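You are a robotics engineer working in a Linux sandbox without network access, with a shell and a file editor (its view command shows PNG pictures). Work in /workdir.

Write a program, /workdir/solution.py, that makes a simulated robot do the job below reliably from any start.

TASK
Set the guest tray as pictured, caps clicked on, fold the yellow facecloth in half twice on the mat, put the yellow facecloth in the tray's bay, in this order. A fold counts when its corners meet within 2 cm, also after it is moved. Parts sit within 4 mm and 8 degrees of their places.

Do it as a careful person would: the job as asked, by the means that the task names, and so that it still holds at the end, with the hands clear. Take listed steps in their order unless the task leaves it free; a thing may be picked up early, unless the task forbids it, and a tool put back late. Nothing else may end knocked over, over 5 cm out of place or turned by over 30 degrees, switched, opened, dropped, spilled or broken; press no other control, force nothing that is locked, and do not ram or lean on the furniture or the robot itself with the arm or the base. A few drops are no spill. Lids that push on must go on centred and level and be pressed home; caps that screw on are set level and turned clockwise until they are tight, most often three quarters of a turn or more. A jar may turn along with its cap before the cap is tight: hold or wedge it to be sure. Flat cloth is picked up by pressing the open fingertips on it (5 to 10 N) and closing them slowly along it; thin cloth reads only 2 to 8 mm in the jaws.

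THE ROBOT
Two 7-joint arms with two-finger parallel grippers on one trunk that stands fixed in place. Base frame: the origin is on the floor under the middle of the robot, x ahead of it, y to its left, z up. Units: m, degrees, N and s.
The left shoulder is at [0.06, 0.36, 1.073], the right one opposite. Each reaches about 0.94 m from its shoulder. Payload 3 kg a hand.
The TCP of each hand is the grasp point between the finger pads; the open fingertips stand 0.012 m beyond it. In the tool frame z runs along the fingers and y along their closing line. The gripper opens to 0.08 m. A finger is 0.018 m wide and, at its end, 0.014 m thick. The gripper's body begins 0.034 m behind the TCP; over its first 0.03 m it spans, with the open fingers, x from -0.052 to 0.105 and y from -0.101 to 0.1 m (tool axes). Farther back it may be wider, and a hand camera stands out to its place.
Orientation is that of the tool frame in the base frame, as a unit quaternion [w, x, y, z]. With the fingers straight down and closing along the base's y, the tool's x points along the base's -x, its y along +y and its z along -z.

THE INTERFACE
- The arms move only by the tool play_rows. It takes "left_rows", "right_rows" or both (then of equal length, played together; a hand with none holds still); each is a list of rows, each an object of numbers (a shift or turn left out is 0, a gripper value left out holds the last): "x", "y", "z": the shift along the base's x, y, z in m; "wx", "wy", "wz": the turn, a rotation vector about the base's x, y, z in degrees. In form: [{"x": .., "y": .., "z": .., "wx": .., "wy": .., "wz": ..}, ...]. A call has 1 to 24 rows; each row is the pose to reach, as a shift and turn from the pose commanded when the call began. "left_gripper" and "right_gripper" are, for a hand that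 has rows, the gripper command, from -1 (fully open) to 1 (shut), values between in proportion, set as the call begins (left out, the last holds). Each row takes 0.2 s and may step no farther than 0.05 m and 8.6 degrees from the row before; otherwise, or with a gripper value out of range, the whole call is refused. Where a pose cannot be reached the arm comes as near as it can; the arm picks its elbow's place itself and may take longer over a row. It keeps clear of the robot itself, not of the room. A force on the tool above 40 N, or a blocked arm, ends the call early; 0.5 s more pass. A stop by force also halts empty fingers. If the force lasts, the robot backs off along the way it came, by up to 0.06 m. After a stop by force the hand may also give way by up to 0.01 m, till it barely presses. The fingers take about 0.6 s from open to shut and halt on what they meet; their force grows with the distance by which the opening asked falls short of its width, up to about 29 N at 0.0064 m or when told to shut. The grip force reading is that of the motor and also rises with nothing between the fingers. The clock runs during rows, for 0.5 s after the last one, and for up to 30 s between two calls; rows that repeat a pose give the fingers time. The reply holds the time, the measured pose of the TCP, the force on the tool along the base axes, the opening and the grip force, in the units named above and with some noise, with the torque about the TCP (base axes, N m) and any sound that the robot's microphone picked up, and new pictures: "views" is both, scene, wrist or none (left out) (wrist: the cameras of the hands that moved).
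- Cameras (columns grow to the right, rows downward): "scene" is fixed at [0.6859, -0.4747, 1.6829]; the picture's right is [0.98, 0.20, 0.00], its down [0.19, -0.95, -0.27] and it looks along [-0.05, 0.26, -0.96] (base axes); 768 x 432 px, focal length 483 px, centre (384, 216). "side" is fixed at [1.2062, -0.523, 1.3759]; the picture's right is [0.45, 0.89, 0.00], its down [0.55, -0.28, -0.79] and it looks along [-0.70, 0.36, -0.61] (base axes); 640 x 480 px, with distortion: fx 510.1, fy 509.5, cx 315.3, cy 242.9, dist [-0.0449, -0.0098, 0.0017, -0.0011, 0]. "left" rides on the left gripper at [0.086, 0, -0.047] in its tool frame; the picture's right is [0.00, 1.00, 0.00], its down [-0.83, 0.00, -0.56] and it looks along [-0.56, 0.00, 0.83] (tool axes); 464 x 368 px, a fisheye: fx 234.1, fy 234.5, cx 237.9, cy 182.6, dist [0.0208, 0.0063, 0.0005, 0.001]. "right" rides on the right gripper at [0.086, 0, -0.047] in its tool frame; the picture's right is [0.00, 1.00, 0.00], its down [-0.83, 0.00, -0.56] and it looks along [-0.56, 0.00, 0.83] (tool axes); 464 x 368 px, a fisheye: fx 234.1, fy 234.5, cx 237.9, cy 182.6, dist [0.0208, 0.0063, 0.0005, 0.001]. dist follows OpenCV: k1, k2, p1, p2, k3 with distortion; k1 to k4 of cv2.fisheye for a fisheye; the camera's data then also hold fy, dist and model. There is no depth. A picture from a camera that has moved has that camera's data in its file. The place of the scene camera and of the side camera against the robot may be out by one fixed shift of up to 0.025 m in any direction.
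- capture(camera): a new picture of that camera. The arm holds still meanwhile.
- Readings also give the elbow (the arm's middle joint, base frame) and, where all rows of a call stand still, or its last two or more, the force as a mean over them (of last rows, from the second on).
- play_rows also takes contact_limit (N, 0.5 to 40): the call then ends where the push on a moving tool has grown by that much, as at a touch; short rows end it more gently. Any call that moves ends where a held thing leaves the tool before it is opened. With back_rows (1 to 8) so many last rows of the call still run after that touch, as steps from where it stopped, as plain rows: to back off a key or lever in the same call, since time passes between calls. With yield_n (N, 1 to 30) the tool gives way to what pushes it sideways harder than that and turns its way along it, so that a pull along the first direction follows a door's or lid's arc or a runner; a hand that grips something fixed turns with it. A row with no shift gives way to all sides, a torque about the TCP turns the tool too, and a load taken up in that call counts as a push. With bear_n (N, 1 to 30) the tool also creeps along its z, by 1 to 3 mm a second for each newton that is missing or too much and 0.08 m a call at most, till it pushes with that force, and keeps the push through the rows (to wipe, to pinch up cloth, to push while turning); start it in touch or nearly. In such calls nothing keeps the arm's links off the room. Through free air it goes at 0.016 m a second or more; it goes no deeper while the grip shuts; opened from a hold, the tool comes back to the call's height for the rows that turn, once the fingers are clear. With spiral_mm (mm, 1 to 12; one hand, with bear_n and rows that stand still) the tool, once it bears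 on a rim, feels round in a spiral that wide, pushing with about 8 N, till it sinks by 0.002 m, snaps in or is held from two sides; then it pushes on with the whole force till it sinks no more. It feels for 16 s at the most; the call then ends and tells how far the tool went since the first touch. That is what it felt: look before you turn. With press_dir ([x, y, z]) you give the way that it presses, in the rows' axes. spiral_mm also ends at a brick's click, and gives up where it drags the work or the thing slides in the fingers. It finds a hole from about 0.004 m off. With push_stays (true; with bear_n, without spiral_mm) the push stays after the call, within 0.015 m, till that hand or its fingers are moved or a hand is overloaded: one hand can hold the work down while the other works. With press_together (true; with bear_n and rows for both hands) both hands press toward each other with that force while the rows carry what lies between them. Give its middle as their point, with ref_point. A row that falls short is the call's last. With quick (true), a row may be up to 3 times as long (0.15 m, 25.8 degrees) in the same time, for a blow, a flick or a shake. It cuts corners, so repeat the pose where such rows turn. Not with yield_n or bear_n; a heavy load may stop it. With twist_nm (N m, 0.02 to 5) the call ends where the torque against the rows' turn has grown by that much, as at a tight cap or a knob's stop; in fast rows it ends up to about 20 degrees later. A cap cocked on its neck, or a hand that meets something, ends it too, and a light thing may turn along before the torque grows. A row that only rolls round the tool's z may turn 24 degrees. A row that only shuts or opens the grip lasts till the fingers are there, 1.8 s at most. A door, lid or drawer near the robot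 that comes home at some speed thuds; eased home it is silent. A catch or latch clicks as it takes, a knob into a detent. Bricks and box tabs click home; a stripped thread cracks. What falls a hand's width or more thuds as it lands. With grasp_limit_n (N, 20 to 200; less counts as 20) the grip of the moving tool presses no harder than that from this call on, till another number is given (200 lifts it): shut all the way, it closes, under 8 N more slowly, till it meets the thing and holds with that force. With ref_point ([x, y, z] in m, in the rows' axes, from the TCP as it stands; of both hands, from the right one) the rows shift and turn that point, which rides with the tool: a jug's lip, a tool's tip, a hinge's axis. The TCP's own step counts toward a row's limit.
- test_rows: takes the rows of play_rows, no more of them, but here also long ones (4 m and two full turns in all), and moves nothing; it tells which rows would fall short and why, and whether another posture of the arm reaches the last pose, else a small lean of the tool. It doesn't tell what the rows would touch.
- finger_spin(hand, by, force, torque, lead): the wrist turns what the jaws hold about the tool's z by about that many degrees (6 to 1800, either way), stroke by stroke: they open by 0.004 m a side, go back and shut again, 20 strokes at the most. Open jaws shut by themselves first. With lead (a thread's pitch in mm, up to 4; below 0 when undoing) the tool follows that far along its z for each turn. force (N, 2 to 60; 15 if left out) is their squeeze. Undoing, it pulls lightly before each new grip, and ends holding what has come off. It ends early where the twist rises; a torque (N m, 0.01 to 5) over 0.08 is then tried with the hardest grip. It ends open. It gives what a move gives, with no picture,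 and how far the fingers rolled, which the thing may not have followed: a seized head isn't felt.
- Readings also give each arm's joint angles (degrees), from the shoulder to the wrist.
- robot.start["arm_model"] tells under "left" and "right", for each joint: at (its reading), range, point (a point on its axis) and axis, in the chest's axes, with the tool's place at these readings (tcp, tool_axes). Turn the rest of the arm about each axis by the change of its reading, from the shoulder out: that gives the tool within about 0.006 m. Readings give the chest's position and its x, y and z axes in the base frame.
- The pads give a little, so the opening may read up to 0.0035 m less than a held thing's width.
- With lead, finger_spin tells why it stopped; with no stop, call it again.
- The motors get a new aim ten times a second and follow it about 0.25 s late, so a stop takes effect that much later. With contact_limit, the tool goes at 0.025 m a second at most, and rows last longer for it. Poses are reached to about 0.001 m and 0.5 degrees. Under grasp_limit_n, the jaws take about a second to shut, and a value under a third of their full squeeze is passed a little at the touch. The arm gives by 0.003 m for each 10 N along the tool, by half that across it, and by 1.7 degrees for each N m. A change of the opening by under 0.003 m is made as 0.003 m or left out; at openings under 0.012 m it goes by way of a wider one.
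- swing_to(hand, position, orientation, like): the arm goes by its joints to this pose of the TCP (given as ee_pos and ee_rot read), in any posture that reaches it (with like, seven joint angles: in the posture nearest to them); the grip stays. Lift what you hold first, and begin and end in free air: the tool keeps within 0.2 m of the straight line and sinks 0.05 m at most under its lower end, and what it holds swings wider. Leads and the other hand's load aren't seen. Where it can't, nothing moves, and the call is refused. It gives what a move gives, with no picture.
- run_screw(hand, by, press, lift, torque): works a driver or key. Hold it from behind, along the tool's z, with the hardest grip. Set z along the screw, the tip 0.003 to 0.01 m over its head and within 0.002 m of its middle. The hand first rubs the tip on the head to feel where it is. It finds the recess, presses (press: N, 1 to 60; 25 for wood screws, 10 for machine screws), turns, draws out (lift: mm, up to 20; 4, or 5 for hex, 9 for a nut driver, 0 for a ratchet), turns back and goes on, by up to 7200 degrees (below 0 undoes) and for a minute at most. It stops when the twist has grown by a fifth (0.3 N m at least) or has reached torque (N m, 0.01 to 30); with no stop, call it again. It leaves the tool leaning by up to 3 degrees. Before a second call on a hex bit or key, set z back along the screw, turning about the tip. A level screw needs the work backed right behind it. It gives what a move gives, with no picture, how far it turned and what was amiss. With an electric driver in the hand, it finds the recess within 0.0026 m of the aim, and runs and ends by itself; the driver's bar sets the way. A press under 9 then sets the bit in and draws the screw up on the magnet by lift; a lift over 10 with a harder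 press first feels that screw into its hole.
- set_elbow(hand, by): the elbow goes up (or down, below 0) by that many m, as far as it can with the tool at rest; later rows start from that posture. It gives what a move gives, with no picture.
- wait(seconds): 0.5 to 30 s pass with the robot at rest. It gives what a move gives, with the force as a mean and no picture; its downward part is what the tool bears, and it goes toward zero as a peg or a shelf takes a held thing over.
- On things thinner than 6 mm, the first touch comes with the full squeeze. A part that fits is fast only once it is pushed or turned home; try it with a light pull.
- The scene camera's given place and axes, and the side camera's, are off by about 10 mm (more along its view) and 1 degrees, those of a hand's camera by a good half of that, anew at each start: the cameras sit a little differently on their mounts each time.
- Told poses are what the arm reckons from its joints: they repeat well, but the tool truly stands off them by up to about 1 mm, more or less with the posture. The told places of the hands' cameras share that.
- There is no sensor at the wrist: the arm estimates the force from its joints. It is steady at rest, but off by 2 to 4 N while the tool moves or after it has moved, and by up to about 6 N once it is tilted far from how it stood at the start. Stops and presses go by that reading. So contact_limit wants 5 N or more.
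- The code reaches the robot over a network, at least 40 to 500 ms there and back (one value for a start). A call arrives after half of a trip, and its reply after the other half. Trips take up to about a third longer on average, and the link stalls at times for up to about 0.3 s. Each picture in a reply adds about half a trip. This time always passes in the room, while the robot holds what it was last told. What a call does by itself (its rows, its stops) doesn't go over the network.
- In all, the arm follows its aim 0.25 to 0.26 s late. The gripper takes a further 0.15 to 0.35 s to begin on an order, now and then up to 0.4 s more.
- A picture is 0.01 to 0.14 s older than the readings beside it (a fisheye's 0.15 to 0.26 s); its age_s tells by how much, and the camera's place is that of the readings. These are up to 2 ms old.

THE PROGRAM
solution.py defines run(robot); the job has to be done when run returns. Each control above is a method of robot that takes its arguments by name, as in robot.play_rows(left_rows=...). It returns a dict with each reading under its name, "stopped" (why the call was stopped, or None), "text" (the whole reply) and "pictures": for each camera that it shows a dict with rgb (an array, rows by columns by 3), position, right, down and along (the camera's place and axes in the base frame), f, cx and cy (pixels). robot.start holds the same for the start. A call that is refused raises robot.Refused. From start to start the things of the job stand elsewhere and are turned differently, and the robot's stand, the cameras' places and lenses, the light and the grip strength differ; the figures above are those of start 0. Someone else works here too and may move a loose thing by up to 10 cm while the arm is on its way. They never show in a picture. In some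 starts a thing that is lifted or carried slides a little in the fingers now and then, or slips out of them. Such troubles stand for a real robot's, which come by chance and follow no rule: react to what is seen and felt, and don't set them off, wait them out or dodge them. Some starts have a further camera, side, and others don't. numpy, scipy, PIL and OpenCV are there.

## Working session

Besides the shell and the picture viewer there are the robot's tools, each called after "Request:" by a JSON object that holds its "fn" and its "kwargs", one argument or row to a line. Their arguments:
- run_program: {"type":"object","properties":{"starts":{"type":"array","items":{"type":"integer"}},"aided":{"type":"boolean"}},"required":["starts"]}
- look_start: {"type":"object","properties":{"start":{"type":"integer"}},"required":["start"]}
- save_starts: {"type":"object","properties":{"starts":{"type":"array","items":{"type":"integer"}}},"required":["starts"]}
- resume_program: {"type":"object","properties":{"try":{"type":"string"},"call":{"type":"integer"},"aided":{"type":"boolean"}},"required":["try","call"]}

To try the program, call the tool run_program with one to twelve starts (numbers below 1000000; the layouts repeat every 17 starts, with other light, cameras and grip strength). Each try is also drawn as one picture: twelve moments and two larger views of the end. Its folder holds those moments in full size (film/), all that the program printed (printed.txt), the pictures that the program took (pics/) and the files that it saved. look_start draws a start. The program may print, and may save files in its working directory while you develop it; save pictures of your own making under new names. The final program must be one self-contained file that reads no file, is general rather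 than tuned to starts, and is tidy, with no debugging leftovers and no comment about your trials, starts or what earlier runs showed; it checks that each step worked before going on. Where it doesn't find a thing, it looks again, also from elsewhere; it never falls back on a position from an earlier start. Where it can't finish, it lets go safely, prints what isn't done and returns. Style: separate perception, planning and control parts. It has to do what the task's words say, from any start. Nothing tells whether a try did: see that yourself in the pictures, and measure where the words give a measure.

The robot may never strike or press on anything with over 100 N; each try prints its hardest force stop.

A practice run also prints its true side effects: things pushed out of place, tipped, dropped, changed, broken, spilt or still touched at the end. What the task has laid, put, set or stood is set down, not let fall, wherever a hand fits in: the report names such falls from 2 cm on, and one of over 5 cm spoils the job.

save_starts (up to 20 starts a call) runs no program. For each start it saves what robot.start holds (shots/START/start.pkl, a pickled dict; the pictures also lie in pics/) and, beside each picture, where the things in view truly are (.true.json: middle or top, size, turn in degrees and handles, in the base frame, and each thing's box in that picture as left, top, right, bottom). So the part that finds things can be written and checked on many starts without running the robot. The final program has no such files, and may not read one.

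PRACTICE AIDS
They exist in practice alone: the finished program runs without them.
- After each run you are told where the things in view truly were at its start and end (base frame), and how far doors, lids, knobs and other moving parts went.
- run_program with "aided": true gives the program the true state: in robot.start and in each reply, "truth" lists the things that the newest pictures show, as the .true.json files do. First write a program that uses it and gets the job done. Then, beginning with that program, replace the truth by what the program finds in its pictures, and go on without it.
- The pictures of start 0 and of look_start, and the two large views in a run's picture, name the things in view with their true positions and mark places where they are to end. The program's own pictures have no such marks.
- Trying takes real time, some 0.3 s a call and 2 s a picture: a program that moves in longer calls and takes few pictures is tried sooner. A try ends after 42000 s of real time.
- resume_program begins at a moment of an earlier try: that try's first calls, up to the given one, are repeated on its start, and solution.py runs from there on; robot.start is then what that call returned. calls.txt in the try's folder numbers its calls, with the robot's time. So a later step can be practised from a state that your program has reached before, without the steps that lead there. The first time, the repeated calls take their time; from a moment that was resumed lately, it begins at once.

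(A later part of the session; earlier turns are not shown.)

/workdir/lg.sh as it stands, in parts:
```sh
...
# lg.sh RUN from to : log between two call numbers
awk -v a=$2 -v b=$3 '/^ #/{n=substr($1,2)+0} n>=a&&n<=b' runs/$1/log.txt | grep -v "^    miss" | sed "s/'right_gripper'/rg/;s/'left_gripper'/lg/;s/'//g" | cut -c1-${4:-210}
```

View /workdir/v/a.png

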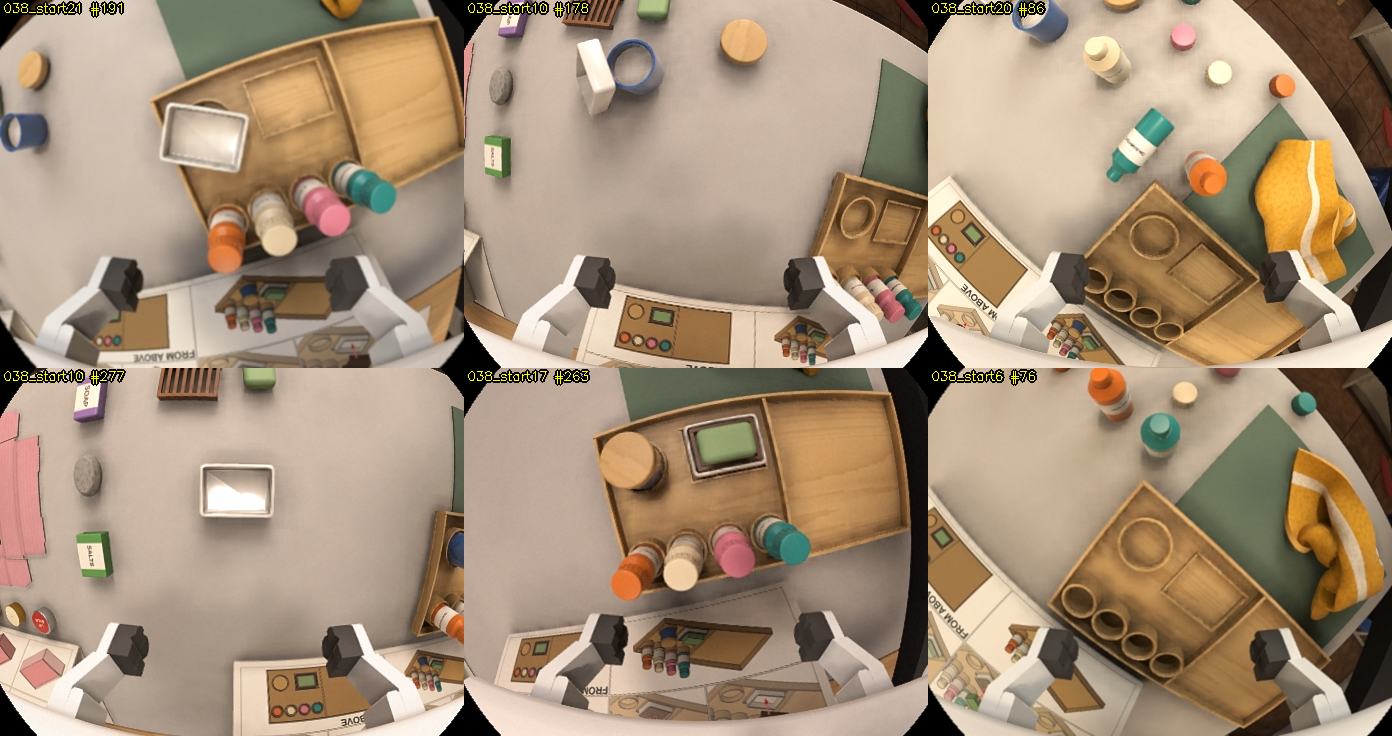

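```bash
cd /workdir && n=$(grep -B1 "^> move soap True" runs/038_start18/log.txt | head -3); awk '/^> move soap True/{p=1} /^> move cotton pot True/{p=0} p' runs/038_start18/log.txt | grep -v "capture\|tray share\|inspect\|stays" | sed "s/'right_gripper'/rg/;s/'//g;s/ err mm//;s/STOP.*/STOP/" | cut -c1-110 | head -58; grep -h "moved" runs/038_start18/log.txt | grep "^>"; grep "soap rest" runs/038_start18/log.txt | grep "^>" | cut -c1-100
```

```text
> move soap True [  0.       0.       0.0185 270.       0.       0.    ] 0.0660 [0.0652 0.0387]
 #258 n=9 t=603.4 {rg: -0.65} r [0.6759, -0.153, 0.8377] F[0.1, -0.2, 1.0] w66.1 g0  
    miss r [ 0.1  0.2 -0.8] [-0.2  0.  -0.2]
> CHECK seen soap [-0.1 -0.4 -0. ] yaw 0.0 tilt est 0.0 true 0
 #260 n=4 t=608.2 {contact_limit: 10} r [0.6751, -0.1538, 0.7583] F[-0.5, -0.8, 2.9] w66.1 g0  
    miss r [ 0.2  0.6 -0.2] [-0.2 -0.  -0.2]
 #261 n=5 t=610.5 {rg: 1.0} r [0.675, -0.154, 0.758] F[0.3, 0.4, 3.0] w49.3 g23  
    miss r [ 0.1  0.4 -0.5] [-0.2 -0.  -0.2]
 #262 n=1 t=611.6  r [0.675, -0.154, 0.758] F[0.4, 0.5, 2.9] w49.3 g23  
    miss r [ 0.1  0.4 -0.5] [-0.2 -0.  -0.2]
 #263 n=9 t=614.4  r [0.4813, -0.0754, 0.8093] F[-0.4, 0.0, 1.7] w49.3 g22  
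    miss r [0.1 0.5 0.3] [-0.1 -0.1 -0.1]
> CHECK held soap [ 0.2 -0.8  0.3] yaw -0.2 tilt est 0.7 true 1
> CHECK place soap at [65.2 38.7 25. ]
 #265 n=2 t=617.4 {contact_limit: 7} r [0.4815, -0.0749, 0.7836] F[0.3, 0.3, 2.6] w49.3 g23 STOP
    miss r [0.3 1.  2.6] [ 0.  -0.1 -0.1]
> gap 0.0006
 #266 n=5 t=619.5 {rg: -0.425} r [0.4816, -0.075, 0.7836] F[0.5, 0.3, 1.5] w57.4 g0  
    miss r [ 0.1 -0.1  0. ] [ 0. -0.  0.]
 #267 n=3 t=621.0  r [0.4813, -0.0755, 0.8282] F[0.4, -0.3, 2.3] w57.4 g0  
    miss r [-0.3 -0.5 -0.4] [ 0. -0.  0.]
 #268 n=7 t=623.4 {rg: -1.0} r [0.5174, 0.0257, 0.9065] F[-0.5, -0.2, 2.4] w80.1 g0  
    miss r [-0.1 -0.5  0.1] [ 0.1 -0.1  0.1]
> CHECK tray  [ 0.5 -1.4 -0.6] yaw -0.2 tilt est 0.6 true None
> see_placed soap 1.0000 [0.0037 0.0008] 0.2705
> CHECK placed soap [ 1.1 -0.9 -1. ] yaw 0.1 tilt est 0.6 true 0
> move soap True [ 0.      0.      0.0185 90.      0.      0.    ] 0.0660 [0.0654 0.0384]
 #270 n=7 t=626.3 {rg: -0.65} r [0.4851, -0.0771, 0.8629] F[-1.2, -1.2, 2.2] w66.1 g0  
    miss r [-0.1 -1.2 -0.6] [ 0.1  0.1 -0.1]
> CHECK seen soap [ 0.9 -0.3 -1. ] yaw -0.2 tilt est 0.6 true 0
 #272 n=4 t=631.1 {contact_limit: 10} r [0.4848, -0.0761, 0.7837] F[0.4, -0.7, 1.8] w66.1 g0  
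    miss r [-0.2 -0.8  0.2] [ 0.1  0.1 -0.3]
 #273 n=5 t=633.5 {rg: 1.0} r [0.4848, -0.0762, 0.7838] F[0.5, -0.7, 1.7] w49.3 g23  
    miss r [-0.2 -0.9  0.3] [ 0.1  0.1 -0.3]
 #274 n=1 t=634.6  r [0.4848, -0.0762, 0.7838] F[0.4, -0.7, 1.7] w49.3 g23  
    miss r [-0.2 -0.9  0.3] [ 0.1  0.1 -0.3]
 #275 n=3 t=636.1  r [0.4818, -0.0783, 0.8099] F[0.2, -0.4, 1.9] w49.3 g23  
    miss r [ 0.3 -0.7  0.1] [-0.2 -0.2 -0.4]
> CHECK held soap [ 0.7 -0.4 -0.9] yaw 0.2 tilt est 0.8 true 1
> CHECK place soap at [65.4 38.4 25. ]
 #277 n=2 t=638.8 {contact_limit: 7} r [0.4822, -0.0783, 0.7837] F[-0.6, -2.3, 5.6] w49.3 g23  
    miss r [ 0.7 -0.7  1.9] [ 0.  -0.1 -0.3]
> gap -0.0001
 #278 n=5 t=641.8 {rg: -0.425} r [0.4821, -0.0782, 0.7837] F[-1.3, -2.0, 2.1] w57.4 g0  
    miss r [ 0.6 -0.6  1.9] [ 0.2 -0.1 -0.3]
 #279 n=3 t=643.3  r [0.482, -0.079, 0.8288] F[-0.5, -0.3, 0.9] w57.4 g0  
    miss r [-0.1 -0.8  0.1] [0. 0. 0.]
 #280 n=7 t=645.7 {rg: -1.0} r [0.5175, 0.025, 0.9062] F[0.5, -0.4, 1.2] w80.1 g0  
    miss r [-0.2 -0.9 -0.2] [-0.2  0.1 -0.1]
> CHECK tray  [ 0.8 -1.4 -0.6] yaw -0.2 tilt est 0.6 true None
> see_placed soap 1.0000 [ 0.0041 -0.0018] 0.0423
> CHECK placed soap [ 0.8 -1.3 -1. ] yaw -0.1 tilt est 0.6 true 0
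> move soap True [ 0.      0.      0.0185 90.      0.      0.    ] 0.0660 [0.0657 0.0385]
 #282 n=7 t=648.7 {rg: -0.65} r [0.4857, -0.0786, 0.8636] F[-0.7, -0.8, 0.7] w66.1 g0  
    miss r [-0.2 -0.2  0.1] [ 0.   0.  -0.1]
> CHECK seen soap [ 0.3 -0.3 -1. ] yaw -0.1 tilt est 0.6 true 0
 #284 n=5 t=653.5 {contact_limit: 10} r [0.4851, -0.0778, 0.7832] F[0.0, -0.4, 1.4] w66.1 g0  
    miss r [-0.2 -0.5 -0.3] [ 0.   0.  -0.1]
> moved soap rest 0.9712 [ 0.2   -0.138] [ 0.2096 -0.1373]
> moved soap rest 1.0000 [ 0.2095 -0.137 ] [ 0.2657 -0.1474]
> move soap rest False [  0.       0.       0.0185  90.     -45.       0.    ] 0.0800 [ 0.2   -0.138
> CHECK seen soap rest err mm [-0.1 -0.9 -0. ] yaw 0.3 tilt est 0.0 true 0
> move soap rest True [  0.       0.       0.0185 270.       0.       0.    ] 0.0780 [0.0652 0.039 ]
> moved soap rest 0.9712 [ 0.2   -0.138] [ 0.2096 -0.1373]
> CHECK seen soap rest err mm [ 0.4 -0.4 -0. ] yaw 0.3 tilt est 0.0 true 0
> move soap rest True [  0.       0.       0.0185 270.       0.       0.    ] 0.0780 [0.0652 0.039 ]
> CHECK seen soap rest err mm [ 0.2 -0.2 -0. ] yaw -0.1 tilt est 0.0 true 0
> move soap rest True [  0.       0.       0.0185 270.       0.       0.    ] 0.0780 [0.0652 0.039 ]
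> moved soap rest 1.0000 [ 0.2095 -0.137 ] [ 0.2657 -0.1474]
> CHECK seen soap rest err mm [ 0.5 -0.6 -0. ] yaw 0.1 tilt est 0.0 true 0
> move soap rest True [  0.       0.       0.0185 270.       0.       0.    ] 0.0780 [0.0652 0.039 ]
> CHECK seen soap rest err mm [ 0.  -0.4 -0. ] yaw -0.2 tilt est 0.0 true 0
> CHECK held soap rest err mm [ 0.8 -0.1 -0.7] yaw -0.4 tilt est 0.9 true 1
> CHECK place soap rest at [65.2 39.  13. ]
> inspect soap rest
> see_placed soap rest 1.0000 [-0.0007  0.0009] -0.2281
> CHECK placed soap rest err mm [ 1.3 -1.4 -1. ] yaw -0.5 tilt est 0.6 true 0
```

```bash
cd /workdir && for r in runs/038_start*; do echo ${r:9} $(grep "^> see_placed soap [0-9]" $r/log.txt | sed 's/.*\[//;s/\].*//' | awk '{printf "(%.1f,%.1f) ",$1*1000,$2*1000}') dish $(grep "^> see_placed soap dish" $r/log.txt | sed 's/.*\[//;s/\].*//' | awk '{printf "(%.1f,%.1f) ",$1*1000,$2*1000}') err $(grep "^> CHECK placed soap err" $r/log.txt | sed 's/.*\[/[/;s/\].*/]/') held $(grep "^> CHECK held soap err" $r/log.txt | sed 's/.*\[/[/;s/\].*/]/'); done; awk '/^> move soap True/{c++} c>=2' runs/038_start5/log.txt | grep "^>" | cut -c1-100 | head -12
```

```text
start10 dish err held
start17 (0.3,-0.2) (-0.7,-0.3) dish (0.0,0.7) err [ 0.5 -0.6 -1. ] held [0.5 0.3 0.1]
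start18 (3.7,0.8) (4.1,-1.8) (0.7,-2.1) (0.6,-2.3) dish (-0.0,-0.2) err [ 1.1 -0.9 -1. ] [ 0.8 -1.3 -1. ] [ 1.2 -1.5 -1. ] held [ 0.2 -0.8 0.3] [ 0.7 -0.4 -0.9] [ 0.9 -0.6 -0.8]
start19 (2.4,-0.6) (-0.8,-0.1) (-2.2,-0.0) dish (0.4,0.7) err [ 0.8 0.8 -1. ] [ 0.2 0.2 -1. ] held [0.7 0.8 0.1] [ 0.6 1.2 -0.7]
start20 (2.1,-0.3) dish (0.2,-0.4) err [ 2. -0.5 -1. ] held [0.7 0.4 0. ]
start21 dish err held
start24 (2.4,0.0) (1.9,-0.1) dish (0.0,0.2) err [ 1.1 -0.1 -1. ] held [ 0.7 -0.4 -0.5]
start25 (1.8,-1.2) (1.0,-1.3) dish (0.1,-0.4) err [ 1.3 -1.2 -1. ] held [-0.1 0.3 0.3]
start30 (-1.9,1.1) (-2.5,0.4) dish (-0.2,0.1) err [-0.5 0.8 -1. ] held [-0.6 0.9 -0.4]
start5 (0.2,-1.7) (2.1,-1.5) dish (-0.2,0.7) err [ 1.4 -2.1 -1. ] held [0.8 0.2 0.3]
start6 (-0.0,0.8) (-1.2,-0.2) dish (-0.3,0.8) err [ 0.5 0.6 -1. ] held [ 0.1 -0.2 4.2]
start9 (1.1,1.7) (1.1,1.3) dish (-0.3,0.8) err [-1.1 0.8 -1. ] held [-1.5 -0. 0.2]
> move soap True [ 0.      0.      0.0185 90.      0.      0.    ] 0.0660 [0.0632 0.0391]
> tray share 0.5432
> tray error [-0.3388 -0.0016] 0.2455
> tray share 0.5974
> CHECK tray  err mm [ 0.1 -1.1 -0. ] yaw 0.1 tilt est 0.0 true None
> tray error [-0.0026 -0.0001] 0.3644
> STAGE tray
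```

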